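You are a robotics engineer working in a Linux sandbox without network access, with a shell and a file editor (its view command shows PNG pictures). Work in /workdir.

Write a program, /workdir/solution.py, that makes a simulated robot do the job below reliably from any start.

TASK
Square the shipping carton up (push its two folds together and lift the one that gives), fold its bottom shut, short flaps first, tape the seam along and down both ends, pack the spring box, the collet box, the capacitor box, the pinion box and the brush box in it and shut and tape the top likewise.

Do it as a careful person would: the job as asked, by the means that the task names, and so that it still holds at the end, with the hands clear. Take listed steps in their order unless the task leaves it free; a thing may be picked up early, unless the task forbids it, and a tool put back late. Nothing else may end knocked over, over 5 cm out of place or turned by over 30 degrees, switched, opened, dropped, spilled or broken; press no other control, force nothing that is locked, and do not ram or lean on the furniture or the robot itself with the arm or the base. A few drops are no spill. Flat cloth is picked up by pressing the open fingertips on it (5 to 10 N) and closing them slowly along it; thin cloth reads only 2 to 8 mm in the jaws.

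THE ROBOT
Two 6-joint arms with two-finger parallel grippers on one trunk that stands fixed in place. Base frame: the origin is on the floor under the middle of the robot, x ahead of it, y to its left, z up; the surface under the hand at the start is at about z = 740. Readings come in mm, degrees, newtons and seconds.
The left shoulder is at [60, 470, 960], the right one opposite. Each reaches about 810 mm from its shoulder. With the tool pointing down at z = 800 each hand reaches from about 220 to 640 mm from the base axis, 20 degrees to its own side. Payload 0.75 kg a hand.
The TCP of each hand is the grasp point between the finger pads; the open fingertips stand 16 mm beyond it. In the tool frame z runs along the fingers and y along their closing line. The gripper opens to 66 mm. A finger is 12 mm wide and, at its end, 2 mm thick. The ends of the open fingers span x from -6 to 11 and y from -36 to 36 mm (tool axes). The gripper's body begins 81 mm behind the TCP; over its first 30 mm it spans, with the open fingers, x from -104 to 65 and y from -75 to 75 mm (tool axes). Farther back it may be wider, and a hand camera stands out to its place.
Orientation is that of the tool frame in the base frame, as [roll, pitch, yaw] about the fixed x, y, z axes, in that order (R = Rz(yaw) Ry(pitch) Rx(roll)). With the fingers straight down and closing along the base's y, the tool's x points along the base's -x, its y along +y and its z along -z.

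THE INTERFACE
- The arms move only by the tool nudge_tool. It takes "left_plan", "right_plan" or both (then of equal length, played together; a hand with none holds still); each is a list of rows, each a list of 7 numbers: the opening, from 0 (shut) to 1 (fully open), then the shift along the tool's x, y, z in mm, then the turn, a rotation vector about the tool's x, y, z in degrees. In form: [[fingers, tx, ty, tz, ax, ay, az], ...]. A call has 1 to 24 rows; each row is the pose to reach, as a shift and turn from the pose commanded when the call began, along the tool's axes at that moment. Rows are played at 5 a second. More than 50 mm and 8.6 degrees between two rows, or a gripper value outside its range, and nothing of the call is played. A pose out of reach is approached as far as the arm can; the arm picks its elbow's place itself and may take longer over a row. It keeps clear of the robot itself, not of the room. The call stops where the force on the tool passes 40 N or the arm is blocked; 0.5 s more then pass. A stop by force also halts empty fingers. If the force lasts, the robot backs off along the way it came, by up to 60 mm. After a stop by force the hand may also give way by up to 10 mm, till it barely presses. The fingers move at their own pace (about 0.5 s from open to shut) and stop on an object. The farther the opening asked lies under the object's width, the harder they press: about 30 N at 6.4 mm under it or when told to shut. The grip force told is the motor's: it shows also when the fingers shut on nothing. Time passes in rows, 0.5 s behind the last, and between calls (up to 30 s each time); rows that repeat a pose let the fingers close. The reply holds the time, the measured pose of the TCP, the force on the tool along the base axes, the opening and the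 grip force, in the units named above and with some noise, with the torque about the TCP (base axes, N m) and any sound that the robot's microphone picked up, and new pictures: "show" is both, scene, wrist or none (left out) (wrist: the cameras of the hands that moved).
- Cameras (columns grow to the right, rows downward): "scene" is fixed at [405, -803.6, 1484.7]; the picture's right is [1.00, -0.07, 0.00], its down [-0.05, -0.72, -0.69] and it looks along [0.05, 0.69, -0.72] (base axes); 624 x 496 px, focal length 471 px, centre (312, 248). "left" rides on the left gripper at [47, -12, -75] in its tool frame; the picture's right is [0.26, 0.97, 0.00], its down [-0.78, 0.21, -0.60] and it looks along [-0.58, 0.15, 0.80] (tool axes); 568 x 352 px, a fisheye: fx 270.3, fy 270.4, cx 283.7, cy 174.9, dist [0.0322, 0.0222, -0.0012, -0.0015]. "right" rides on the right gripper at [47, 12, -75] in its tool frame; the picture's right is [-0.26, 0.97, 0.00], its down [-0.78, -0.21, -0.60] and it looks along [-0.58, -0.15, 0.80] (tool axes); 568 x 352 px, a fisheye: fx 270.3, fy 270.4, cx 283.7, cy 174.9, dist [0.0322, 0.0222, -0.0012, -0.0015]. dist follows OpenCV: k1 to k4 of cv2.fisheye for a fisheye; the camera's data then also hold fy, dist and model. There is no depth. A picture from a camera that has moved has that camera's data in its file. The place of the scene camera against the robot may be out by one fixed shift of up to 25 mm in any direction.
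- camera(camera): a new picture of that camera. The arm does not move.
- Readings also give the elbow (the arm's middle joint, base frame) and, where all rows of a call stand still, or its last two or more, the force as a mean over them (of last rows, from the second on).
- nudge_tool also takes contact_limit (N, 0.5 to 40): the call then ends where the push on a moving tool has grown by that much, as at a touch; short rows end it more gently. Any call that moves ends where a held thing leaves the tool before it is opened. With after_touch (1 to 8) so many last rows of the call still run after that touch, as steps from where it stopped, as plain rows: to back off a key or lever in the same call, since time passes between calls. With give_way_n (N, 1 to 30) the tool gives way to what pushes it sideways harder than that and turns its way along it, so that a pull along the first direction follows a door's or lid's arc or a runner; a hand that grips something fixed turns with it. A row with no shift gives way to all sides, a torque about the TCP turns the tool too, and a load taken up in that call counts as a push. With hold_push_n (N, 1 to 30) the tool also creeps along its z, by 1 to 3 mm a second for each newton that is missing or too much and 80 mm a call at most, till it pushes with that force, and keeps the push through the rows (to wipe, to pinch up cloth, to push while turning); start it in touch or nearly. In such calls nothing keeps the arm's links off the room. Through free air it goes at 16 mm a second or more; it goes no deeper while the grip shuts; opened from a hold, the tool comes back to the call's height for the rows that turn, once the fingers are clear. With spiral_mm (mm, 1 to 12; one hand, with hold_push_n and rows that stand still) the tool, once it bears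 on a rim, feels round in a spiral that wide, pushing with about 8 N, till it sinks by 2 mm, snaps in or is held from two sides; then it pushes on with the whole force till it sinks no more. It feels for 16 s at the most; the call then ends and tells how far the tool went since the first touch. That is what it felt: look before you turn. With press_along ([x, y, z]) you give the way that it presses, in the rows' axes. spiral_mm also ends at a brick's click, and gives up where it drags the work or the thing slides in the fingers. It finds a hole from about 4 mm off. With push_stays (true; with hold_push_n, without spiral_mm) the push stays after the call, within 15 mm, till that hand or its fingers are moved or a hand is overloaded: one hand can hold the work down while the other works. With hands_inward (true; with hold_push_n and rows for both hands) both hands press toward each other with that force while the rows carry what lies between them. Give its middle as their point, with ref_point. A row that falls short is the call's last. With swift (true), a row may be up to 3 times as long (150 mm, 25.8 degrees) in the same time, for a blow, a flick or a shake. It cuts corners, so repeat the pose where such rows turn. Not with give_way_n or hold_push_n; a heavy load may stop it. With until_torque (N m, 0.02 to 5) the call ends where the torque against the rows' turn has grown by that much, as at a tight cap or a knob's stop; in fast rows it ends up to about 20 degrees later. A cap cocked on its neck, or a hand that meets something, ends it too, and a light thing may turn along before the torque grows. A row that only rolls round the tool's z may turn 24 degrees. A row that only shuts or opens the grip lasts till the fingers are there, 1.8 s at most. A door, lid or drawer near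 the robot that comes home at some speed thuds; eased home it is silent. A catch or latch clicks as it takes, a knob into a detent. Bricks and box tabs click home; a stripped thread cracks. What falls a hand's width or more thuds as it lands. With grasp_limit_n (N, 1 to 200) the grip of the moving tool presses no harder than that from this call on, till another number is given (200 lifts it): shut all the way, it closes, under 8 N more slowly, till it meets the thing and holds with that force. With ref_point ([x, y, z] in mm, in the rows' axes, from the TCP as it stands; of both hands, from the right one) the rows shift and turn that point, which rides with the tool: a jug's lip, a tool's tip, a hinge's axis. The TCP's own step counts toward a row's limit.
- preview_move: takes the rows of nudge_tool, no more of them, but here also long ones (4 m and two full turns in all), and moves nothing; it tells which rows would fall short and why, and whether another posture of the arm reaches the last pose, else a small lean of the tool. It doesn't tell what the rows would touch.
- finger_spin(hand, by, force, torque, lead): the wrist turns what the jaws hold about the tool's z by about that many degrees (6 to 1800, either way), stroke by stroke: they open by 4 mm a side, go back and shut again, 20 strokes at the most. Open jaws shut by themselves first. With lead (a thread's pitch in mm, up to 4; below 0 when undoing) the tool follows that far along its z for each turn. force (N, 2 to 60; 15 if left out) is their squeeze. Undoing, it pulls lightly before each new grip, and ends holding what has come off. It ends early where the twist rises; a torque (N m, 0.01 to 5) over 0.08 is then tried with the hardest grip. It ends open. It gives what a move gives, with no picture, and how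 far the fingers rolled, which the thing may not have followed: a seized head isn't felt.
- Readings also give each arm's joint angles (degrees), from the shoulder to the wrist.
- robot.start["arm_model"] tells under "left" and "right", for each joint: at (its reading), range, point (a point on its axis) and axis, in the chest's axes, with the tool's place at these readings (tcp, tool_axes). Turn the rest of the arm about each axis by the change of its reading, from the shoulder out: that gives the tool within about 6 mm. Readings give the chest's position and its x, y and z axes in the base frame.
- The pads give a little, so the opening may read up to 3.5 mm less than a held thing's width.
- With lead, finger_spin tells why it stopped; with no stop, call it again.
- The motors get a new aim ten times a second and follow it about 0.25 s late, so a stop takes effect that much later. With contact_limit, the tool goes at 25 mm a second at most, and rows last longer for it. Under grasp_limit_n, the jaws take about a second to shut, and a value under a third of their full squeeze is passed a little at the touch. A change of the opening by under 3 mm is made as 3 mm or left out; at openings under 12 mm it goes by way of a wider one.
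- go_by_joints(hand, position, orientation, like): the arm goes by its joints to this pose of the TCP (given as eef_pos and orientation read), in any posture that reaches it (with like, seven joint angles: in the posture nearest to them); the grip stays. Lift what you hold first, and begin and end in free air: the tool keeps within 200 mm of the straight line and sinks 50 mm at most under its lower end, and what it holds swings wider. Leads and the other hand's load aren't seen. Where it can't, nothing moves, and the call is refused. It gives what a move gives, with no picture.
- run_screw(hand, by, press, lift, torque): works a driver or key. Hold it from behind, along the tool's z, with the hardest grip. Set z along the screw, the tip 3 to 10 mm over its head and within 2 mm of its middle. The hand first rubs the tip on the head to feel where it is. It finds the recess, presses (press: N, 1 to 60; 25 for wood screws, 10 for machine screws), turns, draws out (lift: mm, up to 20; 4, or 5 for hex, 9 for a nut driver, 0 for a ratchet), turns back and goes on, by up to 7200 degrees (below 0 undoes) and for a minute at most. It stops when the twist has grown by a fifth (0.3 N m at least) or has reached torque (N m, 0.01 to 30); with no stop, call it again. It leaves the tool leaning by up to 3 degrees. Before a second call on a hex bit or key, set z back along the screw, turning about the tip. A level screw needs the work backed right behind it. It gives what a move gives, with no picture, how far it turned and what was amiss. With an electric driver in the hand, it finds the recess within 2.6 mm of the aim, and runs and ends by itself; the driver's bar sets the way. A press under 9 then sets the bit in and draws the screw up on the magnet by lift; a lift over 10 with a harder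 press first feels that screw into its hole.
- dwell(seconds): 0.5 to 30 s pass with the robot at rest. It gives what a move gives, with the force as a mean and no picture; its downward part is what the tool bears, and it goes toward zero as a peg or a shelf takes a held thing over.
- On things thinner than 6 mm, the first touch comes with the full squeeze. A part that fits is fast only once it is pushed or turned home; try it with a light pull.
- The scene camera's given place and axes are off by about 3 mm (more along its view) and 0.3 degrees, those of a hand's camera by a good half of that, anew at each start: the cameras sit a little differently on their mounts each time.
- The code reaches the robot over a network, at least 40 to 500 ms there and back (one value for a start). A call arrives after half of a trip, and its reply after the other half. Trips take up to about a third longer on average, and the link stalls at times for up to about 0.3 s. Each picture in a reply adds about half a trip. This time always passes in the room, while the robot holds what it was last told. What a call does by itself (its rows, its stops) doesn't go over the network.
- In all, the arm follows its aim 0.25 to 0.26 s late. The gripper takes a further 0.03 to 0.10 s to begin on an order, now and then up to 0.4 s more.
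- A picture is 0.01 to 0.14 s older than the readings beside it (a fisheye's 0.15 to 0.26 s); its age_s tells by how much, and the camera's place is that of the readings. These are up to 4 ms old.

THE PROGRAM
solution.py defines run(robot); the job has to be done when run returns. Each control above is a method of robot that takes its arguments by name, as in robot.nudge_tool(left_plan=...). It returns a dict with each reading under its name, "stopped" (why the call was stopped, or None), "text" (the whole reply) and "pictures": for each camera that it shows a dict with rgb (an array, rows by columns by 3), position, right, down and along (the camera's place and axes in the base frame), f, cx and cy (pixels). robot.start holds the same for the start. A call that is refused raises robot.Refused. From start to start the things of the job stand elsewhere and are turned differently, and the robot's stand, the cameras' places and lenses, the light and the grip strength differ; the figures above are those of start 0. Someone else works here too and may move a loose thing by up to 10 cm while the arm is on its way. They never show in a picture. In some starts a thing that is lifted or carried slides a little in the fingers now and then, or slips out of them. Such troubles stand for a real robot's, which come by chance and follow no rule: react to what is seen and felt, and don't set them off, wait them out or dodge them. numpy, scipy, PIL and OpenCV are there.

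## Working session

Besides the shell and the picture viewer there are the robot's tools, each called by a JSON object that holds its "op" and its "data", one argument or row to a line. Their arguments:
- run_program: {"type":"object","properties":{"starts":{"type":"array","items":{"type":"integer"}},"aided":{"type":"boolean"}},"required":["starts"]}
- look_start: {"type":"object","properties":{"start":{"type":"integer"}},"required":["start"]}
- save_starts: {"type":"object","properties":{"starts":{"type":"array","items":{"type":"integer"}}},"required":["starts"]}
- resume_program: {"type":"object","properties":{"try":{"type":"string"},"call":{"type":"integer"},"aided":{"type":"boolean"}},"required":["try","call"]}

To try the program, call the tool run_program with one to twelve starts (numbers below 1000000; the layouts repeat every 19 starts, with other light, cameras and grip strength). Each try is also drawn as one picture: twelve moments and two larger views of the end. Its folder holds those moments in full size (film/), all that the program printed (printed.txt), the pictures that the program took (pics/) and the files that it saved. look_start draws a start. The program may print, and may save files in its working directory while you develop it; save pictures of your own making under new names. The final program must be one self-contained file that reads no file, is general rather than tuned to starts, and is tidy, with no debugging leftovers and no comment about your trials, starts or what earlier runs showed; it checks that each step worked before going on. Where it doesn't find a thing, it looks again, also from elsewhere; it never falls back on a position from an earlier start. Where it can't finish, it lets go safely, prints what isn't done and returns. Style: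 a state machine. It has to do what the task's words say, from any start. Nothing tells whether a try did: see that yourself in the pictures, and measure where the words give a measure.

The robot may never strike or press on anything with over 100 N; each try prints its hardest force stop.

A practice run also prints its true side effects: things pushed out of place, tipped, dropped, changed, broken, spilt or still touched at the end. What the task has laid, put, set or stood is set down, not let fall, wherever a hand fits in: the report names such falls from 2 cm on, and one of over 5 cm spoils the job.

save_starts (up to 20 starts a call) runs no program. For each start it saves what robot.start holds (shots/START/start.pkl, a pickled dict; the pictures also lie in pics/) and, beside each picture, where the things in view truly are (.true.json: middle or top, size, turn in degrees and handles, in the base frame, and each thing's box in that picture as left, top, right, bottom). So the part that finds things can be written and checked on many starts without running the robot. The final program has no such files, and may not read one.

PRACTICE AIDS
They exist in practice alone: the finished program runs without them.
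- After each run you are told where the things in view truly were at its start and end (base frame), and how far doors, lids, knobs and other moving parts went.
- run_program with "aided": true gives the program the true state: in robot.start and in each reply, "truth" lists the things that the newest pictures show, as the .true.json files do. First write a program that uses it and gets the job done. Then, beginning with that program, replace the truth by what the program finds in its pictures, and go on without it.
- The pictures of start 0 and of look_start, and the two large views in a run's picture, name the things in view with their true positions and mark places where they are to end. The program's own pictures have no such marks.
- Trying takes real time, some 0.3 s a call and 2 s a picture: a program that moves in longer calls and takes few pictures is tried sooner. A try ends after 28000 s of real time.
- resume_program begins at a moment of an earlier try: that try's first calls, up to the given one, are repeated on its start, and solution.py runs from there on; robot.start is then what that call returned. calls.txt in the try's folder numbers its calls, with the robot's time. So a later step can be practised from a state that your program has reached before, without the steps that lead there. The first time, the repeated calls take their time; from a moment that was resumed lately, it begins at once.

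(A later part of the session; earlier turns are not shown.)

```bash
cd /workdir; wc -l src/*.py dev/*.py; cat src/10_geometry.py src/15_things.py
```

```text
   131 src/10_geometry.py
    96 src/15_things.py
   349 src/20_arms.py
   371 src/30_vision.py
   654 src/40_job.py
    22 dev/an1.py
    18 dev/an10.py
    19 dev/an11.py
    15 dev/an2.py
    36 dev/an3.py
    10 dev/an4.py
    14 dev/an5.py
     9 dev/an6.py
    25 dev/an7.py
    18 dev/an8.py
    23 dev/an9.py
    14 dev/build.py
     8 dev/crop.py
    46 dev/dry.py
    58 dev/dry2.py
    15 dev/exp.py
   127 dev/harness.py
     6 dev/heard.py
   296 dev/lib.py
    14 dev/mont.py
    15 dev/ortho.py
    39 dev/v.py
    46 dev/vis.py
  2494 total
"""Squares a flat shipping carton, closes and tapes its bottom, packs five boxes and closes and tapes its top.

Lengths are in mm, angles in degrees, forces in N; places are in the base frame unless a name says otherwise.
"""
import itertools
from collections import namedtuple

import cv2
import numpy as np
from scipy import ndimage, optimize
from scipy.spatial.transform import Rotation

X, Y, Z = np.eye(3)
NO_PUSH = np.zeros(3)
TABLE = 740.0


class Setback(Exception):
    """A step did not work out."""


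class Blocked(Setback):
    """The robot stopped a move."""


class Unreachable(Setback):
    """An arm cannot take a pose."""


# ---------------------------------------------------------------- geometry

def sin(angle):
    return np.sin(np.radians(angle))


def cos(angle):
    return np.cos(np.radians(angle))


def wrap(angle, period=360.0):
    return (angle + period / 2) % period - period / 2


def norm(v):
    return float(np.linalg.norm(v))


def unit(v):
    return np.asarray(v, float) / norm(v)


def heading(angle):
    return np.array([cos(angle), sin(angle), 0.0])


def azimuth(v):
    return float(np.degrees(np.arctan2(v[1], v[0])))


def turn(axis, angle):
    """The matrix of a turn about a unit axis."""
    x, y, z = axis
    k = np.array([[0, -z, y], [z, 0, -x], [-y, x, 0]])
    return np.eye(3) + sin(angle) * k + (1 - cos(angle)) * k @ k


def from_vector(v):
    return Rotation.from_rotvec(v, degrees=True).as_matrix()


def to_vector(matrix):
    return Rotation.from_matrix(matrix).as_rotvec(degrees=True)


def axes(z, x):
    """The frame with this z axis whose x axis comes nearest to x."""
    z = unit(z)
    x = unit(x - z * (z @ x))
    return np.column_stack([x, np.cross(z, x), z])


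class Pose(namedtuple("Pose", "p R")):
    """A place and three axes. The place of a hand is the point between its fingertips."""

    def __add__(self, shift):
        return Pose(self.p + shift, self.R)

    def __sub__(self, shift):
        return Pose(self.p - shift, self.R)

    def __matmul__(self, other):
        return Pose(self.at(other.p), self.R @ other.R)

    def at(self, local):
        return self.p + np.asarray(local, float) @ self.R.T

    def local(self, points):
        return (np.asarray(points, float) - self.p) @ self.R

    def inverse(self):
        return Pose(-self.p @ self.R, self.R.T)

    def back(self, distance):
        return self - distance * self.R[:, 2]

    def turned(self, axis, angle, about=None):
        about = self.p if about is None else about
        spin = turn(axis, angle)
        return Pose(about + spin @ (self.p - about), spin @ self.R)

    def rolled(self, angle):
        return self.turned(self.R[:, 2], angle)

    def toward(self, other, share):
        return Pose(self.p + share * (other.p - self.p), self.R @ from_vector(share * to_vector(self.R.T @ other.R)))

    def angle_to(self, other):
        return norm(to_vector(self.R.T @ other.R))


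Block = namedtuple("Block", "pose half")


def gap(block, points):
    """How far points lie outside a block."""
    outside = np.abs(block.pose.local(points)) - block.half
    return np.linalg.norm(np.maximum(outside, 0), axis=-1) + np.minimum(outside.max(-1), 0)


def upright(place, yaw):
    return Pose(np.asarray(place, float), turn(Z, yaw))


# ---------------------------------------------------------------- the things

class Carton(namedtuple("Carton", "pose shear bends")):
    """A tube of four walls with a flap at either end of each.

    The pose is that of the tube's middle, with x along the long walls and z toward the flaps that are worked on.
    The shear is the angle from the long walls to the short ones. Walls count from the short one at +x round z;
    the bends are those of their flaps at +z, then at -z, inward from the wall's plane.
    """

    LENGTH, WIDTH, HEIGHT, FLAP, BOARD = 220.0, 150.0, 97.0, 75.0, 4.0
    ON_FLAPS, ON_BOTTOM = 124.0, 50.5
    FAR, LEFT, NEAR, RIGHT = range(4)

    def corner(self, end, side):
        return self.pose.at(end * self.LENGTH / 2 * X + side * self.WIDTH / 2 * heading(self.shear))

    def width(self, wall):
        return self.LENGTH if wall % 2 else self.WIDTH

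    def wall(self, wall):
        """The frame in the middle of a wall: y points outward, z as the carton's."""
        outward = heading([self.shear - 90, 90, self.shear + 90, 270][wall])
        middle = (1 if wall < 2 else -1) * (self.WIDTH / 2 * heading(self.shear) if wall % 2 else self.LENGTH / 2 * X)
        return self.pose @ Pose(middle + outward * self.BOARD / 2, axes(Z, np.cross(outward, Z)))

    def flap(self, flap, bend=None):
        """The frame in the middle of a flap's crease: y points outward, z to the free edge."""
        bend = self.bends[flap] if bend is None else bend
        end = turn(Y, 0 if flap < 4 else 180)
        crease = self.HEIGHT / 2 - (0 if flap % 2 else self.BOARD)
        return self.wall(flap % 4) @ Pose(end @ Z * crease, end @ turn(X, bend))

    def bent(self, flaps, bend):
        return self._replace(bends=tuple(bend if i in flaps else old for i, old in enumerate(self.bends)))

    def moved(self, pose):
        return self._replace(pose=pose)

    @property
    def yaw(self):
        return azimuth(self.pose.R[:, 0])

    @property
    def lid(self):
        """The frame in the middle of the shut flaps' outer face."""
        return self.pose.back(-self.HEIGHT / 2 - self.BOARD / 2)

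    @property
    def lying(self):
        return abs(self.pose.R[2, 2]) < 0.5

    def settled(self):
        """The carton lowered or raised onto the table."""
        lowest = min(block.pose.p[2] - np.abs(block.pose.R[2]) @ block.half for block in self.blocks()[:4 if self.lying else 12])
        return self.moved(self.pose + (TABLE - lowest) * Z)

    def blocks(self):
        walls = [Block(self.wall(i), np.array([self.width(i), self.BOARD, self.HEIGHT]) / 2) for i in range(4)]
        return walls + [Block(self.flap(i).back(-self.FLAP / 2), np.array([self.width(i % 4) - 6, self.BOARD, self.FLAP]) / 2)
                        for i in range(8)]


class Box(namedtuple("Box", "pose size")):
    """A small box; its z axis is the one that points up."""

    def moved(self, pose):
        return self._replace(pose=pose)

    def blocks(self):
        return [Block(self.pose, self.size / 2)]


class Gun(namedtuple("Gun", "pose")):
    """The tape gun, in a frame whose x runs from the handle to the roller and whose z is along the roller."""

    ON_SIDE, WEIGHT = 29.0, 5.0
    ROLLER, ROLLER_RADIUS = np.array([141.5, -50.5, 0]), 12.0
    BALLS = np.array([[42, 8, 0, 58], [130, -45, 0, 32], [-40, -17, 0, 25], [-130, -17, 0, 25]], float)

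    def moved(self, pose):
        return self._replace(pose=pose)

    def blocks(self):
        """The coloured parts: the handle, and the roll as eight slices."""
        roll = [Block(self.pose @ upright([37, 11, 2], 22.5 * i), np.array([51.0, 10.1, 24])) for i in range(8)]
        return [Block(self.pose @ upright([-89.5, -15.5, 1], 0), np.array([64.0, 10, 18]))] + roll

    def bulk(self):
        return self.blocks()[:1] + [Block(self.pose @ upright([60, 0, 0], 0), np.array([94.0, 63, 29]))]


BOXES = {"spring": (60, 40, 26), "collet": (70, 42, 30), "capacitor": (66, 46, 32), "pinion": (50, 50, 36),
         "brush": (56, 36, 24)}
```

```bash
cd /workdir; cat src/20_arms.py
```

```text
# ---------------------------------------------------------------- the arms

Goal = namedtuple("Goal", "pose grip push", defaults=(None, NO_PUSH))


class Arm:
    """Kinematics and state of one arm, with a model of its soft, sticky joints.

    Poses and joint angles are the true ones: the robot's readings plus the offsets that calibration has found.
    """

    UPPER, FORE, HAND, TIP, CRANK = 305.94, 300.0, 216.0, 16.0, 11.31
    LOW = np.array([-173, -102, 6, -173, -103, -173.0])
    HIGH = np.array([173, 68, 175, 173, 124, 173.0])
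    STRETCH = 601.0
    BENCH = Block(upright([-200, 0, 400], 0), np.array([390.0, 700, 435]))
    STIFFNESS = np.radians([85, 265, 227, 48, 70, 25])
    FRICTION = np.array([0.30, 0.42, 0.45, 0.2, 0.17, 0.33])
    SAG = np.array([0, 0.19, 0.14, 1.4, 0.65, 0])
    FINGER_BALLS = np.array([[0, 30, -12, 12], [0, -30, -12, 12], [0, 35, -55, 26], [0, -35, -55, 26]], float)
    BODY_BALLS = np.array([[0, -56, -110, 21], [0, 56, -110, 21], [0, -28, -110, 24], [0, 28, -110, 24], [51, 0, -100, 17],
                           [-82, 0, -135, 27], [-45, 0, -135, 18], [0, 0, -145, 38], [0, 0, -216, 48]], float)
    HAND_BALLS = np.vstack([FINGER_BALLS, BODY_BALLS])

    def __init__(self, name, reply):
        self.name = name
        side = 1 if name == "left" else -1
        self.shoulder = np.array([60.0, 470.0 * side, 960.0])
        self.signs = np.array([-side, 1, 1, -side, 1, -side], float)
        self.offsets, self.base = np.zeros(6), np.zeros(3)
        self.read(reply)
        self.grip = 1.0
        self.load, self.contact = None, np.zeros(3)
        self.cargo = np.zeros((0, 4))
        self.rest()

    def read(self, reply):
        tool = Rotation.from_euler("xyz", reply[self.name + "_orientation"], degrees=True).as_matrix()
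        self.told = Pose(np.array(reply[self.name + "_eef_pos"], float), tool).back(-self.TIP)
        self.joints = np.delete(np.array(reply[self.name + "_joint angles"], float), 2) + self.offsets
        self.opening = reply[self.name + "_opening"]

    def as_told(self, joints):
        """The pose that the robot takes the hand to have at these true joint angles."""
        return self.forward(joints - self.offsets) - self.base

    @property
    def correction(self):
        """What turns the robot's idea of a pose near the hand into the true one."""
        return self.forward(self.joints) @ self.as_told(self.joints).inverse()

    @property
    def pose(self):
        return self.correction @ self.told

    def calibrate(self, offsets, base):
        """Adds to the joints' offsets and to the shift of the arm's base."""
        self.offsets, self.joints, self.aim = self.offsets + offsets, self.joints + offsets, self.aim + offsets
        self.base, self.shoulder = self.base + base, self.shoulder + base

    def rest(self):
        """Takes the measured pose for the commanded one, as the robot does after a stop."""
        self.sent, self.aim, self.push = self.told, self.joints.copy(), NO_PUSH
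        self.drift, self.trim, self.synced = np.zeros(6), np.zeros(6), False

    @property
    def target(self):
        return self.forward(self.aim)

    def chain(self, joints):
        """The hand's pose, and a point and the direction of every joint's axis."""
        q = joints * self.signs
        waist = turn(Z, q[0])
        elbow = self.shoulder + waist @ turn(Y, q[1] + self.CRANK) @ Z * self.UPPER
        fore = waist @ turn(Y, q[1] + q[2] - 90)
        wrist = elbow + fore[:, 0] * self.FORE
        twisted = fore @ turn(X, q[3])
        bent = twisted @ turn(Y, q[4])
        hand = Pose(wrist + bent[:, 0] * self.HAND, bent @ turn(X, q[5]) @ turn(Y, 90))
        points = np.array([self.shoulder, self.shoulder, elbow, wrist, wrist, wrist])
        ways = np.array([Z, waist[:, 1], waist[:, 1], fore[:, 0], twisted[:, 1], bent[:, 0]])
        return hand, points, ways * self.signs[:, None]

    def forward(self, joints):
        return self.chain(joints)[0]

    def slack(self, pose):
        """How much farther out the wrist could be; the shoulder's range shortens a low reach."""
        wrist = pose.back(self.HAND).p - self.shoulder
        rise = 90 - self.CRANK - self.HIGH[1] + 0.5 - azimuth([norm(wrist[:2]), wrist[2]])
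        return min(self.STRETCH, (self.UPPER + self.FORE) * cos(max(rise, 0))) - norm(wrist)

    def postures(self, pose):
        """Both sets of joint angles that give a pose, whatever the joints' ranges."""
        wrist = pose.back(self.HAND).p - self.shoulder
        span = min(norm(wrist), self.UPPER + self.FORE - 0.5)
        rise = np.degrees(np.arccos((self.UPPER ** 2 + span ** 2 - self.FORE ** 2) / (2 * self.UPPER * span)))
        knee = np.degrees(np.arccos((self.UPPER ** 2 + self.FORE ** 2 - span ** 2) / (2 * self.UPPER * self.FORE)))
        arm = [azimuth(wrist), azimuth([wrist[2], norm(wrist[:2])]) - rise - self.CRANK, 180 - knee + self.CRANK]
        m = (turn(Z, arm[0]) @ turn(Y, arm[1] + arm[2] - 90)).T @ pose.R @ turn(Y, -90)
        twist, roll = azimuth([-m[2, 0], m[1, 0]]), azimuth([m[0, 2], m[0, 1]])
        bend = np.degrees(np.arccos(np.clip(m[0, 0], -1, 1)))
        return [np.array(arm + wrist_joints) * self.signs
                for wrist_joints in ([twist, bend, roll], [wrap(twist + 180), -bend, wrap(roll + 180)])]

    def margin(self, joints):
        return float(min((joints - self.offsets - self.LOW).min(), (self.HIGH + self.offsets - joints).min()))

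    def within_reach(self, pose):
        """The pose, leant toward the shoulder as far as the arm's length demands."""
        axis = np.cross(pose.R[:, 2], pose.p - self.shoulder)
        for lean in range(70):
            leant = pose.turned(unit(axis), lean) if lean else pose
            if self.slack(leant) >= 0:
                return leant
        raise Unreachable(f"the {self.name} arm is too short")

    def solve(self, pose, near=None):
        """Joint angles for a pose: those nearest to `near`, or those with the wrist bent forward."""
        options = self.postures(self.within_reach(pose))
        joints = options[0] if near is None else min(options, key=lambda q: np.abs(q - near).sum())
        if self.margin(joints) < -12:
            raise Unreachable(f"the {self.name} arm's joints end before {np.round(joints)}")
        return np.clip(joints, self.LOW + self.offsets, self.HIGH + self.offsets)

    def room(self, poses, blocks):
        """How far the hand's body keeps from blocks."""
        centres = np.array([pose.at(self.BODY_BALLS[:, :3]) for pose in poses])
        return min((gap(block, centres) - self.BODY_BALLS[:, 3]).min() for block in blocks)

    def ease(self, poses, blocks=()):
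        """How far the arm keeps from its limits and from blocks along a way, and the joint angles to begin with."""
        way = poses[:1]
        for pose in poses[1:]:
            count = int(max(way[-1].angle_to(pose) / 12, norm(pose.p - way[-1].p) / 50)) + 1
            way += [way[-1].toward(pose, (i + 1) / count) for i in range(count)]
        spare = min(10 + min(self.slack(pose) for pose in way) / 3, 2 * self.room(way, [self.BENCH, *blocks]))
        options = [self.postures(self.within_reach(pose)) for pose in way]
        results = []
        for first in options[0]:
            joints, worst = first, spare
            for pair in options:
                after = min(pair, key=lambda q: np.abs(q - joints).sum())
                worst = min(worst, self.margin(after) + 8, abs(after[4]) - 10, (70 - np.abs(after - joints).max()) / 1.5)
                joints = after
            results.append((min(worst, 25) - (first[4] < 0), first))
        return max(results, key=lambda result: result[0])

    def torques(self, joints, place, force):
        """Joint torques (N m) that a force at a place makes."""
        _, points, ways = self.chain(joints)
        return np.einsum("ij,ij->i", np.cross(place - points, force), ways) / 1000

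    def command(self, joints, push):
        """The pose to command so that the arm comes to these joint angles and pushes with this force."""
        hand, points, ways = self.chain(joints)
        weights = [((points[2] + points[3]) / 2, 8.8, 3), (hand.back(156).p, 7.8, 6), ((points[1] + points[2]) / 2, 7.8, 2)]
        gravity = sum(self.torques(joints, place, -weight * Z) * (np.arange(6) < count) for place, weight, count in weights)
        effort = self.torques(joints, hand.at(self.contact), push)
        if self.load is not None:
            effort = effort + self.torques(joints, hand.at(self.load[1]), self.load[0] * Z)
        return self.as_told(joints - self.SAG * gravity + effort / self.STIFFNESS + self.FRICTION * self.drift + self.trim)

    def balls(self, joints, laden=True):
        """Spheres (x, y, z, radius) that enclose the hand, what it holds and the arm."""
        hand, points, _ = self.chain(joints)
        local = np.vstack([self.HAND_BALLS, self.cargo]) if laden else self.HAND_BALLS
        links = np.vstack([np.linspace(points[1], points[2], 5)[2:-1], np.linspace(points[2], points[3], 6)[:-1]])
        return np.vstack([np.column_stack([hand.at(local[:, :3]), local[:, 3]]), np.column_stack([links, np.full(len(links), 48)])])


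class Rig:
    """Moves both arms."""

    READY = np.array([5, -25, 105, 0, 85, 0.0])

    def __init__(self, robot):
        self.robot = robot
        self.left, self.right = self.arms = Arm("left", robot.start), Arm("right", robot.start)
        self.obstacles = lambda: []
        self.rips = 0

    def call(self, control, **arguments):
        reply = getattr(self.robot, control)(**arguments)
        if "left_eef_pos" in reply:
            for arm in self.arms:
                arm.read(reply)
        self.rips += sum(line.count("rip") for line in reply["text"].splitlines() if line.startswith("heard"))
        return reply

    def wait(self, seconds):
        self.call("dwell", seconds=seconds)

    def play(self, tracks, **options):
        """Runs tracks {arm: [(joints, grip, push), ...]} of equal length."""
        rows = {arm: [] for arm in tracks}
        for knots in zip(*tracks.values()):
            steps = {}
            for arm, (joints, grip, push) in zip(tracks, knots):
                arm.drift = np.clip(arm.drift + (joints - arm.aim) / 0.2, -1, 1)
                arm.aim, arm.grip, arm.push = joints, grip, push
                steps[arm] = (rows[arm][-1][0] if rows[arm] else arm.sent), arm.command(joints, push)
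            parts = max(int(max(norm(a.back(Arm.TIP).p - b.back(Arm.TIP).p) / 46, a.angle_to(b) / 8.3)) + 1
                        for a, b in steps.values())
            for arm, (a, b) in steps.items():
                rows[arm] += [(a.toward(b, (i + 1) / parts), arm.grip) for i in range(parts)]
        count = len(next(iter(rows.values())))
        chunk = -(-count // -(-count // 24))
        for first in range(0, count, chunk):
            plans = {}
            for arm in tracks:
                origin = arm.sent.back(Arm.TIP)
                part = rows[arm][first:first + chunk]
                plans[arm.name + "_plan"] = [[float(v) for v in (grip, *origin.local(pose.back(Arm.TIP).p),
                                                                 *to_vector(origin.R.T @ pose.R))] for pose, grip in part]
                arm.sent = part[-1][0]
            reply = self.call("nudge_tool", **plans, **options)
            if reply["stopped"] or "would meet" in reply["text"]:
                for arm in tracks:
                    arm.rest()
                raise Blocked(reply["stopped"] or "the arms would meet")
            if "out of reach" in reply["text"]:
                for arm in tracks:
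                    arm.synced = False

    def move(self, ways, step=25.0, sweep=6.0, **options):
        """Takes hands along straight lines through {arm: goal or goals}, `step` mm and `sweep` degrees a row."""
        ways = {arm: [g if isinstance(g, Goal) else Goal(g) for g in (way if isinstance(way, list) else [way])]
                for arm, way in ways.items()}
        legs = max(len(way) for way in ways.values())
        last = {arm: Goal(arm.target, arm.grip, arm.push) for arm in ways}
        tracks = {arm: [] for arm in ways}
        for leg in range(legs):
            goals = {arm: way[min(leg, len(way) - 1)] for arm, way in ways.items()}
            goals = {arm: Goal(arm.within_reach(g.pose), last[arm].grip if g.grip is None else g.grip, g.push)
                     for arm, g in goals.items()}
            count = max(int(max(norm(g.pose.p - last[arm].pose.p) / step, g.pose.angle_to(last[arm].pose) / sweep,
                                norm(g.push - last[arm].push) / 4)) + 1 for arm, g in goals.items())
            shares = list(np.arange(1, count + 1) / count)
            if leg == legs - 1:
                shares[-1:] = [1 - 0.4 / count, 1 - 0.1 / count, 1]
            for arm, goal in goals.items():
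                for share in shares:
                    near = tracks[arm][-1][0] if tracks[arm] else arm.aim
                    joints = arm.solve(last[arm].pose.toward(goal.pose, share), near)
                    if np.abs(joints - near).max() > 100:
                        raise Unreachable(f"the {arm.name} wrist would have to flip")
                    tracks[arm].append((joints, goal.grip, last[arm].push + share * (goal.push - last[arm].push)))
            last = goals
        self.play(tracks, **options)

    def jaws(self, grips, rows=4, **options):
        self.play({arm: [(arm.aim, grip, arm.push)] * rows for arm, grip in grips.items()}, **options)

    def settle(self, arms, tolerance=2.0, rounds=3):
        """Makes up for what the joints' friction has left of the way; for hands in free air."""
        for _ in range(rounds):
            astray = [arm for arm in arms if norm(arm.pose.p - arm.target.p) > tolerance]
            if not astray:
                return
            for arm in astray:
                levers = np.array([arm.torques(arm.aim, arm.pose.p, force)[:3] for force in np.eye(3)]) * np.radians(1000)
                error = np.r_[np.linalg.solve(levers.T @ levers + 0.3 * np.eye(3), levers.T @ (arm.target.p - arm.pose.p)), 0, 0, 0]
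                error[np.abs(error) < 0.05] = 0
                onward = error * arm.drift > 0.5 * np.abs(error)
                arm.trim = np.clip(arm.trim + np.where(onward, error, 0.3 * error), -1.5, 1.5)
                arm.drift = np.where(error != 0, np.sign(error), arm.drift)
            self.play({arm: [(arm.aim, arm.grip, arm.push)] * 2 for arm in astray})

    def sync(self, arm, joints):
        """Goes to nearby joint angles by an absolute order, after which the commanded pose is known again."""
        arm.drift, arm.trim = np.sign(joints - arm.aim), np.zeros(6)
        pose = arm.command(joints, NO_PUSH)
        try:
            reply = self.call("go_by_joints", hand=arm.name, position=pose.back(Arm.TIP).p.tolist(),
                              orientation=Rotation.from_matrix(pose.R).as_euler("xyz", degrees=True).tolist(),
                              like=np.insert(joints - arm.offsets, 2, 0).tolist())
        except self.robot.Refused:
            return
        if reply["stopped"]:
            arm.rest()
            raise Blocked(reply["stopped"])
        arm.sent, arm.aim, arm.push, arm.synced = pose, joints, NO_PUSH, True

    def clearance(self, arm, joints, blocks):
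        """How far the arm keeps from the table, the other arm and each block."""
        balls = arm.balls(joints)
        other = self.arms[arm is self.left]
        theirs = other.balls(other.aim)
        gaps = [balls[:, 2] - TABLE - 45 - balls[:, 3],
                (np.linalg.norm(balls[:, None, :3] - theirs[:, :3], axis=2) - theirs[:, 3]).min(1) - balls[:, 3]]
        gaps += [gap(block, balls[:, :3]) - balls[:, 3] for block in blocks + [arm.BENCH]]
        return np.array([values.min() for values in gaps])

    def route(self, arm, joints):
        """Joint angles to pass on the way to `joints` so as to keep clear of everything."""
        def raised(q, height):
            pose = arm.forward(q) + height * Z
            try:
                return [arm.solve(pose, q)] if height else []
            except Unreachable:
                return []

        def worst(stops):
            samples = [a + (b - a) * share for a, b in zip(stops, stops[1:])
                       for share in np.linspace(0, 1, int(np.abs(b - a).max() / 6) + 2)]
            return min((self.clearance(arm, q, blocks) - enough).min() for q in samples)

        blocks = self.obstacles()
        enough = np.minimum(np.minimum(self.clearance(arm, arm.aim, blocks), self.clearance(arm, joints, blocks)) - 3, 25)
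        best, most = None, -np.inf
        for middle, height in itertools.product(([], [self.READY]), (0, 60, 130, 220)):
            stops = [arm.aim] + raised(arm.aim, height) + middle + raised(joints, height) + [joints]
            room = worst(stops)
            if room > most:
                best, most = stops, room
            if room >= 0:
                break
        return best

    def travel(self, arm, goal, grip=None, near=None, pace=7.0):
        """Takes a hand through free air to a pose or to joint angles."""
        joints = arm.solve(goal, near) if isinstance(goal, Pose) else goal
        stops = self.route(arm, joints)
        arm.trim = np.zeros(6)
        for a, b in zip(stops, stops[1:]):
            if a[4] * b[4] < 0:
                if grip not in (None, arm.grip):
                    self.jaws({arm: grip})
                self.sync(arm, b)
                continue
            count = int(1.5 * (np.abs(b - a) * [1.8, 1.8, 1.6, 0.8, 1, 0.7]).max() / pace) + 2
            shares = (1 - cos(np.arange(1, count + 1) * 180 / count)) / 2
            self.play({arm: [(a + (b - a) * share, arm.grip if grip is None else grip, NO_PUSH) for share in shares]})
        if not arm.synced or np.abs(arm.joints - joints).max() > 8:
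            self.sync(arm, joints)
        if np.abs(arm.joints - joints).max() > 8:
            raise Blocked(f"the {arm.name} arm did not get there")

    def begin(self, arm, ways, grip=None, avoid=(), enough=25):
        """Takes a hand to the start of the easiest of {choice: poses}, earlier ones winning ties; gives the choice."""
        rated = {choice: arm.ease(poses, avoid) for choice, poses in ways.items()}
        choice = max(rated, key=lambda c: min(rated[c][0], enough))
        if rated[choice][0] < -8:
            raise Unreachable(f"the {arm.name} arm finds no way to do that there")
        self.travel(arm, ways[choice][0], grip, near=rated[choice][1])
        return choice
```

```bash
cd /workdir; cat src/30_vision.py
```

```text
# ---------------------------------------------------------------- pictures

def ramp(value, low, high):
    return np.clip((value - low) / (high - low), 0, 1)


def cast(blocks, origin, rays):
    """For each ray, the distance to the first block that it meets, that block's number and the normal there."""
    turns = np.array([block.pose.R for block in blocks], np.float32)
    starts = np.array([block.pose.local(origin) for block in blocks], np.float32)[:, :, None]
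    halves = np.array([block.half for block in blocks], np.float32)[:, :, None]
    inverse = 1 / (turns.transpose(0, 2, 1) @ rays.T.astype(np.float32) + np.float32(1e-9))
    middle, spread = -starts * inverse, halves * np.abs(inverse)
    enter = (middle - spread).max(1)
    enter[(enter > (middle + spread).min(1)) | (enter < 0)] = 1e6
    first, each = enter.argmin(0), np.arange(len(rays))
    return enter[first, each], first, turns[first, :, (middle - spread)[first, :, each].argmax(1)]


class View:
    """A picture, its camera, and the maps of colour that tell the things apart.

    The camera lies off its given pose by a shift and a turn `x`, which are known to within `spread`.
    """

    HUES = {"brush": (6, 0.22), "pinion": (45, 0.33), "spring": (84, 0.24), "collet": (146, 0.1), "capacitor": (232, 0.1),
            "tape": (62, 0.42)}
    FINGER = np.array([[8, -1, 2], [8, 5, 2], [31, -1, -58], [31, 26, -58], [33, -1, -80], [33, 38, -80]], float)

    def __init__(self, name, picture, correction, arms):
        self.name = name
        given = Pose(np.array(picture["position"], float), axes(picture["along"], np.array(picture["right"], float)))
        self.pose = self.given = correction @ given
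        self.x, self.spread = np.zeros(6), np.repeat((0.7, 0.07) if name == "scene" else (1.5, 0.35), 3)
        self.focal = np.array([picture["f"], picture.get("fy", picture["f"])], float)
        self.centre = np.array([picture["cx"], picture["cy"]], float) - 0.5
        self.warp = None if picture.get("dist") is None else np.r_[1, picture["dist"]][::-1]
        rgb = np.asarray(picture["rgb"], np.float32)
        self.size = np.array(rgb.shape[1::-1])
        red, green, blue = np.log(cv2.GaussianBlur(rgb, (0, 0), 0.7) + 12).transpose(2, 0, 1)
        self.light, self.chroma = (red + green + blue) / 3, np.dstack([red - green, green - blue])
        self.clear = self.unhidden(arms)
        self.table, self.tints = np.array([0.18, 0.15]), {}

    def make(self, x):
        return Pose(self.given.p + x[:3], from_vector(x[3:]) @ self.given.R)

    def adjust(self, x):
        self.x, self.pose = x, self.make(x)

    def project(self, points, pose=None):
        local = (pose or self.pose).local(points)
        if self.warp is None:
            return self.centre + self.focal * local[..., :2] / np.maximum(local[..., 2:], 1)
        radius = np.hypot(local[..., :1], local[..., 1:2]) + 1e-9
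        angle = np.arctan2(radius, local[..., 2:])
        return self.centre + self.focal * local[..., :2] / radius * angle * np.polyval(self.warp, np.minimum(angle, 1.5) ** 2)

    def rays(self, pixels):
        flat = (pixels - self.centre) / self.focal
        radius = np.hypot(flat[:, :1], flat[:, 1:]) + 1e-9
        angle = np.arctan(radius)
        for _ in range(0 if self.warp is None else 5):
            angle = radius / np.polyval(self.warp, np.minimum(angle, 1.5) ** 2)
        return np.hstack([flat / radius * np.sin(angle), np.cos(angle)]) @ self.pose.R.T

    def unhidden(self, arms):
        """1 where no part of the robot is in the picture."""
        clear = np.ones(self.size[::-1], np.float32)
        for arm in arms:
            if arm.name == self.name:
                for side in (1, -1):
                    corners = (self.FINGER + Y * arm.opening / 2) * [1, side, 1]
                    corners = arm.pose.at(np.vstack([corners, corners * [-1, 1, 1]]))
                    points = np.linspace(corners[:, None], corners, 6).reshape(-1, 3)
                    cv2.fillConvexPoly(clear, cv2.convexHull(self.project(points).astype(np.int32)), 0)
                continue
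            for *place, radius in arm.balls(arm.joints, laden=False):
                if self.pose.local(place)[2] > radius:
                    pixel = self.project(place)
                    cv2.circle(clear, pixel.astype(int), int(self.focal[0] * (radius + 6) / self.pose.local(place)[2]), 0, -1)
        return clear

    def at(self, image, pixels, beyond=cv2.BORDER_REPLICATE):
        pixels = np.asarray(pixels, np.float32)
        return cv2.remap(image, pixels.reshape(-1, *pixels.shape[-2:]), None, cv2.INTER_LINEAR,
                         borderMode=beyond).reshape(pixels.shape[:-1] + image.shape[2:])

    def shows(self, pixels):
        return self.at(self.clear, pixels, cv2.BORDER_CONSTANT) > 0.99

    def table_chroma(self, covers):
        """The chroma at places on the table that look bare."""
        points = np.array(list(itertools.product(range(380, 620, 10), range(-600, 330, 10), [TABLE])))
        pixels = self.project(points)
        bare = self.shows(pixels)
        if covers:
            bare &= cast([Block(block.pose, block.half + 15) for block in covers], self.pose.p, self.rays(pixels))[0] > 1e5
        chroma = self.at(self.chroma, pixels)[bare]
        return chroma[(chroma.min(1) > 0.06) & (chroma.max(1) < 0.45)]

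    def tint(self, kind):
        """How much each pixel has the colour of a kind of thing: 0 for not at all, 1 or more for plainly."""
        if kind not in self.tints:
            chroma = self.chroma - self.table
            if kind == "carton":
                tint = ramp(chroma @ [-0.5, 1], 0.01, 0.13) * ramp(chroma[..., 0], -0.4, -0.25)
            elif kind == "gun":
                tint = np.maximum(self.tint("brush"), self.tint("tape"))
            else:
                hue, least = self.HUES[kind]
                a, b = (chroma + [0.17, 0.13]).transpose(2, 0, 1)
                tint = 3 * ramp(np.hypot(a, b), least, least + 0.48) * ramp(np.abs(wrap(np.degrees(np.arctan2(b, a)) - hue)), 26, 16)
                tint = cv2.morphologyEx(tint, cv2.MORPH_CLOSE, np.ones((3, 3)))
            self.tints[kind] = tint.astype(np.float32)
        return self.tints[kind]


# ---------------------------------------------------------------- fitting shapes to pictures

Edges = namedtuple("Edges", "block local pixel normal outline")


def places(blocks, number, local):
    origins, turns = np.array([block.pose.p for block in blocks]), np.array([block.pose.R * block.half for block in blocks])
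    return origins[number] + np.einsum("nij,nj->ni", turns[number], local)


def edge_points(blocks, spacing):
    """Points on all edges: the block's number, the place as a share of its half size and the edge's direction."""
    rows = []
    for (number, block), axis in itertools.product(enumerate(blocks), range(3)):
        count = int(2 * block.half[axis] / spacing)
        along = np.outer((2 * np.arange(count) + 1) / max(count, 1) - 1, np.eye(3)[axis])
        for a, b in itertools.product((1, -1), repeat=2):
            local = along + [(0, a, b), (a, 0, b), (a, b, 0)][axis]
            rows.append(np.column_stack([np.full(count, number), local, np.tile(block.pose.R[:, axis], (count, 1))]))
    rows = np.vstack(rows)
    return rows[:, 0].astype(int), rows[:, 1:4], rows[:, 4:]


def edges_in(view, kind, blocks, covers=(), masked=True):
    """The points where a view should show a thing's outline, with the normal outward, or a carton's inner edges."""
    number, local, direction = edge_points(blocks, 9 if kind == "carton" else 5)
    points = places(blocks, number, local)
    pixel = view.project(points)
    keep = np.flatnonzero(view.shows(pixel) if masked else view.pose.local(points)[:, 2] > 0)
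    depth = cast(blocks + list(covers), view.pose.p, view.rays(pixel[keep]))[0]
    keep = keep[depth > np.linalg.norm(points[keep] - view.pose.p, axis=1) - 2]
    tangent = view.project(points[keep] + direction[keep]) - pixel[keep]
    normal = tangent[:, ::-1] * [1, -1] / (np.linalg.norm(tangent, axis=1, keepdims=True) + 1e-9)
    beside = pixel[keep] + np.array([-3.5, -0.7, 0.7, 3.5])[:, None, None] * normal
    depth, _, face = cast(blocks, view.pose.p, view.rays(beside.reshape(-1, 2)))
    depth, face = depth.reshape(4, len(keep)), face.reshape(4, len(keep), 3)
    hit = depth < 1e5
    outline = (hit[0] == hit[1]) & (hit[2] == hit[3]) & (hit[1] != hit[2])
    inner = hit.all(0) & ((np.abs((face[0] * face[3]).sum(1)) < 0.87) | (np.abs(depth[1] - depth[2]) > 25))
    useful = outline | inner & (kind == "carton")
    normal[hit[3] & outline] *= -1
    return Edges(number[keep][useful], local[keep][useful], pixel[keep][useful], normal[useful], outline[useful])


def contrasts(view, kind, edges, reach):
    """How strongly the picture shows each edge at each whole offset along its normal, from -reach to reach."""
    if not len(edges.block):
        return np.zeros((0, 2 * reach + 1))
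    across = np.arange(-reach - 3, reach + 4)[:, None] * edges.normal[:, None]
    along = np.array([-1.5, 0, 1.5])[:, None, None, None] * (edges.normal[:, None, ::-1] * [1, -1])
    pixels = edges.pixel[:, None] + across + along

    def drop(image, weights):
        return ndimage.correlate1d(view.at(image, pixels).mean(0), weights, axis=1)[:, 3:-3]

    outline = drop(view.tint(kind), [0.25, 0.35, 0.4, 0, -0.4, -0.35, -0.25])
    inner = np.tanh(np.abs(drop(view.light, [0.1, 0.35, 0.55, 0, -0.55, -0.35, -0.1])) / 0.25)
    shown = ndimage.minimum_filter1d(view.shows(pixels[1]), 5, axis=1)[:, 3:-3]
    return np.where(edges.outline[:, None], np.maximum(outline, 0), 0.8 * inner) * shown


def evidence(views, kind, thing, covers=()):
    """For each point on a thing's edges: its block, whether it is on the outline, and whether its view confirms it."""
    blocks = thing.blocks()
    edges = [edges_in(view, kind, blocks, covers) for view in views]
    confirmed = [contrasts(view, kind, found, 2).max(1) > 0.3 for view, found in zip(views, edges)]
    return np.concatenate([e.block for e in edges]), np.concatenate([e.outline for e in edges]), np.concatenate(confirmed)


def support(views, kind, thing, covers=()):
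    """The share of a thing's outline that the views confirm; a scrap of outline counts for little."""
    _, outline, confirmed = evidence(views, kind, thing, covers)
    return confirmed[outline].sum() / (outline.sum() + 5)


def fit(views, kind, make, spread, reaches, covers=()):
    """Adjusts a thing and the cameras till its edges lie on those in the pictures.

    `make` builds the thing from numbers that are 0 to within `spread`; edges are sought within `reaches` pixels.
    """
    count = len(spread)
    spread = np.concatenate([spread] + [view.spread for view in views])
    x = np.concatenate([np.zeros(count)] + [view.x for view in views])
    for reach in reaches:
        shapes = [make(x[:count] + step).blocks() for step in np.vstack([np.zeros(count), 0.1 * np.eye(count)])]
        slopes, misses, weights = [], [], []
        for index, view in enumerate(views):
            edges = edges_in(view, kind, shapes[0], covers)
            points = [places(shape, edges.block, edges.local) for shape in shapes]
            moved = [view.project(p) for p in points[1:]]
            moved += [view.project(points[0], view.make(view.x + step)) for step in 0.1 * np.eye(6)]
            slope = np.zeros((len(edges.block), len(x)))
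            slope[:, np.r_[:count, count + 6 * index + np.arange(6)]] = ((moved - edges.pixel) * edges.normal).sum(2).T / 0.1
            offsets, seen = np.arange(-reach, reach + 1), contrasts(view, kind, edges, reach)
            best = (np.minimum(seen, 0.8 + 0.2 * seen) * np.exp(-(offsets / reach) ** 2)).argmax(1)
            strength = seen[np.arange(len(best)), best]
            peak = np.maximum(seen - 0.5 * strength[:, None], 0) * (np.abs(offsets - offsets[best, None]) <= 2)
            slopes.append(slope)
            misses.append(peak @ offsets / (peak.sum(1) + 1e-9))
            weights.append(ramp(strength, 0.15, 0.6) * np.where(edges.outline, 1, 0.5))
        slopes, misses, weights = np.vstack(slopes), np.concatenate(misses), np.concatenate(weights)
        change, scale = np.zeros(len(x)), max(reach / 4, 0.8)
        for tolerance in (2 * scale, scale, scale):
            trusted = slopes.T * weights / (1 + ((misses - slopes @ change) / tolerance) ** 2) / (1.5 * scale) ** 2
            change = np.linalg.solve(trusted @ slopes + np.diag(spread ** -2), trusted @ misses - x / spread ** 2)
        x = x + change
        for view, part in zip(views, x[count:].reshape(-1, 6)):
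            view.adjust(part)
    return make(x[:count])


def search(views, kind, thing, radius, turns, count=3):
    """Slides and turns a thing over the table; gives it at the few places where its outline suits the views best."""
    stride = 12 if kind == "carton" else 7
    steps = np.arange(-radius, radius + 1, stride)
    shifts = np.array(list(itertools.product(steps, steps, [0])), float)
    scores, turned = np.zeros((len(turns), len(shifts))), [thing.moved(thing.pose.turned(Z, angle)) for angle in turns]
    for view in views:
        blur = np.clip(0.6 * stride * view.focal[0] / norm(thing.pose.p - view.pose.p), 1.5, 7)
        tint = cv2.GaussianBlur(np.minimum(view.tint(kind), 1), (0, 0), blur)
        for score, option in zip(scores, turned):
            blocks = option.blocks()
            edges = edges_in(view, kind, blocks, masked=False)
            some = np.flatnonzero(edges.outline)[::edges.outline.sum() // 50 + 1]
            if len(some):
                pixels = view.project(places(blocks, edges.block[some], edges.local[some]) + shifts[:, None])
                inside, outside = (view.at(tint, pixels + side * 1.3 * blur * edges.normal[some]) for side in (-1, 1))
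                score += ((inside - outside) * view.shows(pixels)).mean(1)
    found = []
    for _ in range(count):
        angle, place = np.unravel_index(scores.argmax(), scores.shape)
        found.append(turned[angle].moved(turned[angle].pose + shifts[place]))
        scores[np.ix_(np.abs(np.array(turns) - turns[angle]) < 20, np.linalg.norm(shifts - shifts[place], axis=1) < 30)] = -9
    return found


class Eyes:
    """Takes pictures and finds the things in them."""

    PLAIN, FAINT = 0.8, 0.6

    def __init__(self, rig):
        self.rig = rig
        self.arms = {arm.name: arm for arm in rig.arms}
        self.scene_place = np.array(rig.robot.start["pictures"]["scene"]["position"], float)
        self.scene_correction = upright(np.zeros(3), 0)
        self.table = {name: np.array([0.18, 0.15]) for name in ("scene", "left", "right")}

    def views(self, *names):
        views = []
        for name in names:
            picture = self.rig.call("camera", camera=name)["pictures"][name]
            view = View(name, picture, self.arms[name].correction if name in self.arms else self.scene_correction, self.rig.arms)
            view.table = self.table[name]
            views.append(view)
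        return views

    def balance(self, views, covers):
        """Learns the table's colour as one camera shows it; the table is less yellow than a carton on it."""
        chroma = np.vstack([view.table_chroma(covers) for view in views])
        if len(chroma) > 100:
            yellow = chroma @ [-0.5, 1]
            self.table[views[0].name] = np.median(chroma[yellow <= np.percentile(yellow, 80 if covers else 55)], 0)
        for view in views:
            view.table, view.tints = self.table[view.name], {}

    def refine(self, views, kind, guess, covers=(), reaches=(14, 10, 7, 5, 3, 3)):
        """Fits a thing that rests on the table, starting from a guess; gives it and its support."""
        spread, free = [25, 25, 12], []
        if kind == "carton" and guess.shear > 10:
            free = [flap for flap in range(4) if guess.bends[flap] != 90]
            spread += [0.7 if 90 in guess.bends else 12] + [15] * len(free)

        def make(x):
            thing = guess.moved(guess.pose.turned(Z, x[2]) + [x[0], x[1], 0])
            if len(x) > 3:
                bends = np.array(guess.bends)
                bends[free] += x[4:]
                thing = Carton(thing.pose, guess.shear + x[3], tuple(bends))
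                thing = thing.settled() if thing.lying else thing
            return thing

        starts = [view.x for view in views]
        thing = fit(views, kind, make, spread, reaches, covers)
        share = support(views, kind, thing, covers)
        for view, start in zip(views, starts):
            view.adjust(start)
        return thing, share

    def locate(self, views, kind, guess, covers=(), radius=130, turns=range(-40, 41, 10)):
        """Finds a thing at or round the place where it is expected; gives it and its support."""
        best = self.refine(views, kind, guess, covers)
        if best[1] < self.PLAIN:
            for option in search(views, kind, guess, radius, turns):
                best = max(best, self.refine(views, kind, option, covers), key=lambda result: result[1])
                if best[1] >= self.PLAIN + 0.1:
                    break
        return best

    def register(self, view, carton):
        """Finds a hand camera's pose from the carton that it shows."""
        view.spread = np.repeat([15, 4.0], 3)
        for right, down in itertools.product((0, 5, -5), repeat=2):
            view.adjust(np.r_[0, 0, 0, view.given.R @ [right, down, 0]])
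            fit([view], "carton", lambda x: carton, [], (32, 28, 20, 14, 10, 7, 5, 3, 3))
            if support([view], "carton", carton) > self.PLAIN:
                return True
        return False

    def calibrate(self, scene, carton, shots):
        """Finds the errors of the scene camera and of the arms from views of the flat carton: {arm: [(joints, view)]}."""
        scene.spread = np.array([0.1, 0.1, 12, 0.15, 0.15, 0.05])
        guess = carton
        carton = fit([scene], "carton", lambda x: guess.moved(guess.pose.turned(Z, x[2]) + [x[0], x[1], 0]), [25, 25, 12], (7, 5, 3, 3))
        for arm, taken in shots.items():
            self.balance([view for _, view in taken], carton.blocks())
        shots = {arm: [shot for shot in taken if self.register(shot[1], carton)] for arm, taken in shots.items()}
        if min(len(taken) for taken in shots.values()) < 4:
            raise Setback("the hand cameras do not show the carton well")
        spread = np.r_[12, 12, np.tile([1, 0.7, 0.8, 2.5, 2.5, 3, 4, 4, 3], 2)]

        def misses(x):
            rows = [x / spread]
            for (arm, taken), errors in zip(shots.items(), x[2:].reshape(2, 9)):
                for joints, view in taken:
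                    camera = (arm.forward(joints + errors[:6]) + errors[6:]) @ arm.forward(joints).inverse() @ view.given
                    error = camera @ view.pose.inverse()
                    rows += [(error.at(carton.pose.p) - carton.pose.p - [x[0], x[1], 0]) / 1.5, to_vector(error.R) / 0.5]
            return np.concatenate(rows)

        x = optimize.least_squares(misses, np.zeros(len(spread)), loss="soft_l1", f_scale=2).x
        for arm, errors in zip(shots, x[2:].reshape(2, 9)):
            arm.calibrate(errors[:6], errors[6:])
        shift = np.r_[x[:2], 0]
        self.scene_correction = (scene.pose + shift) @ scene.given.inverse() @ self.scene_correction
        return carton.moved(carton.pose + shift)

    def held_gun(self, views, hold, covers):
        """The hand's pose in the frame of the gun that it holds, and the support for it."""
        hand, starts, results = self.arms["right"].pose, [view.x for view in views], []
        for pivot in (0, 14, -14, 28):
            def make(x):
                return Gun(hand @ Pose(x[:3], from_vector(x[3:] + pivot * Y)) @ hold.inverse())

            gun = fit(views, "gun", make, [8, 2, 8, 4, 10, 4], (20, 14, 10, 7, 5, 3, 3), covers)
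            results.append((gun.pose.inverse() @ hand, support(views, "gun", gun, covers)))
            for view, start in zip(views, starts):
                view.adjust(start)
            if results[-1][1] > self.PLAIN:
                break
        return max(results, key=lambda result: result[1])
```

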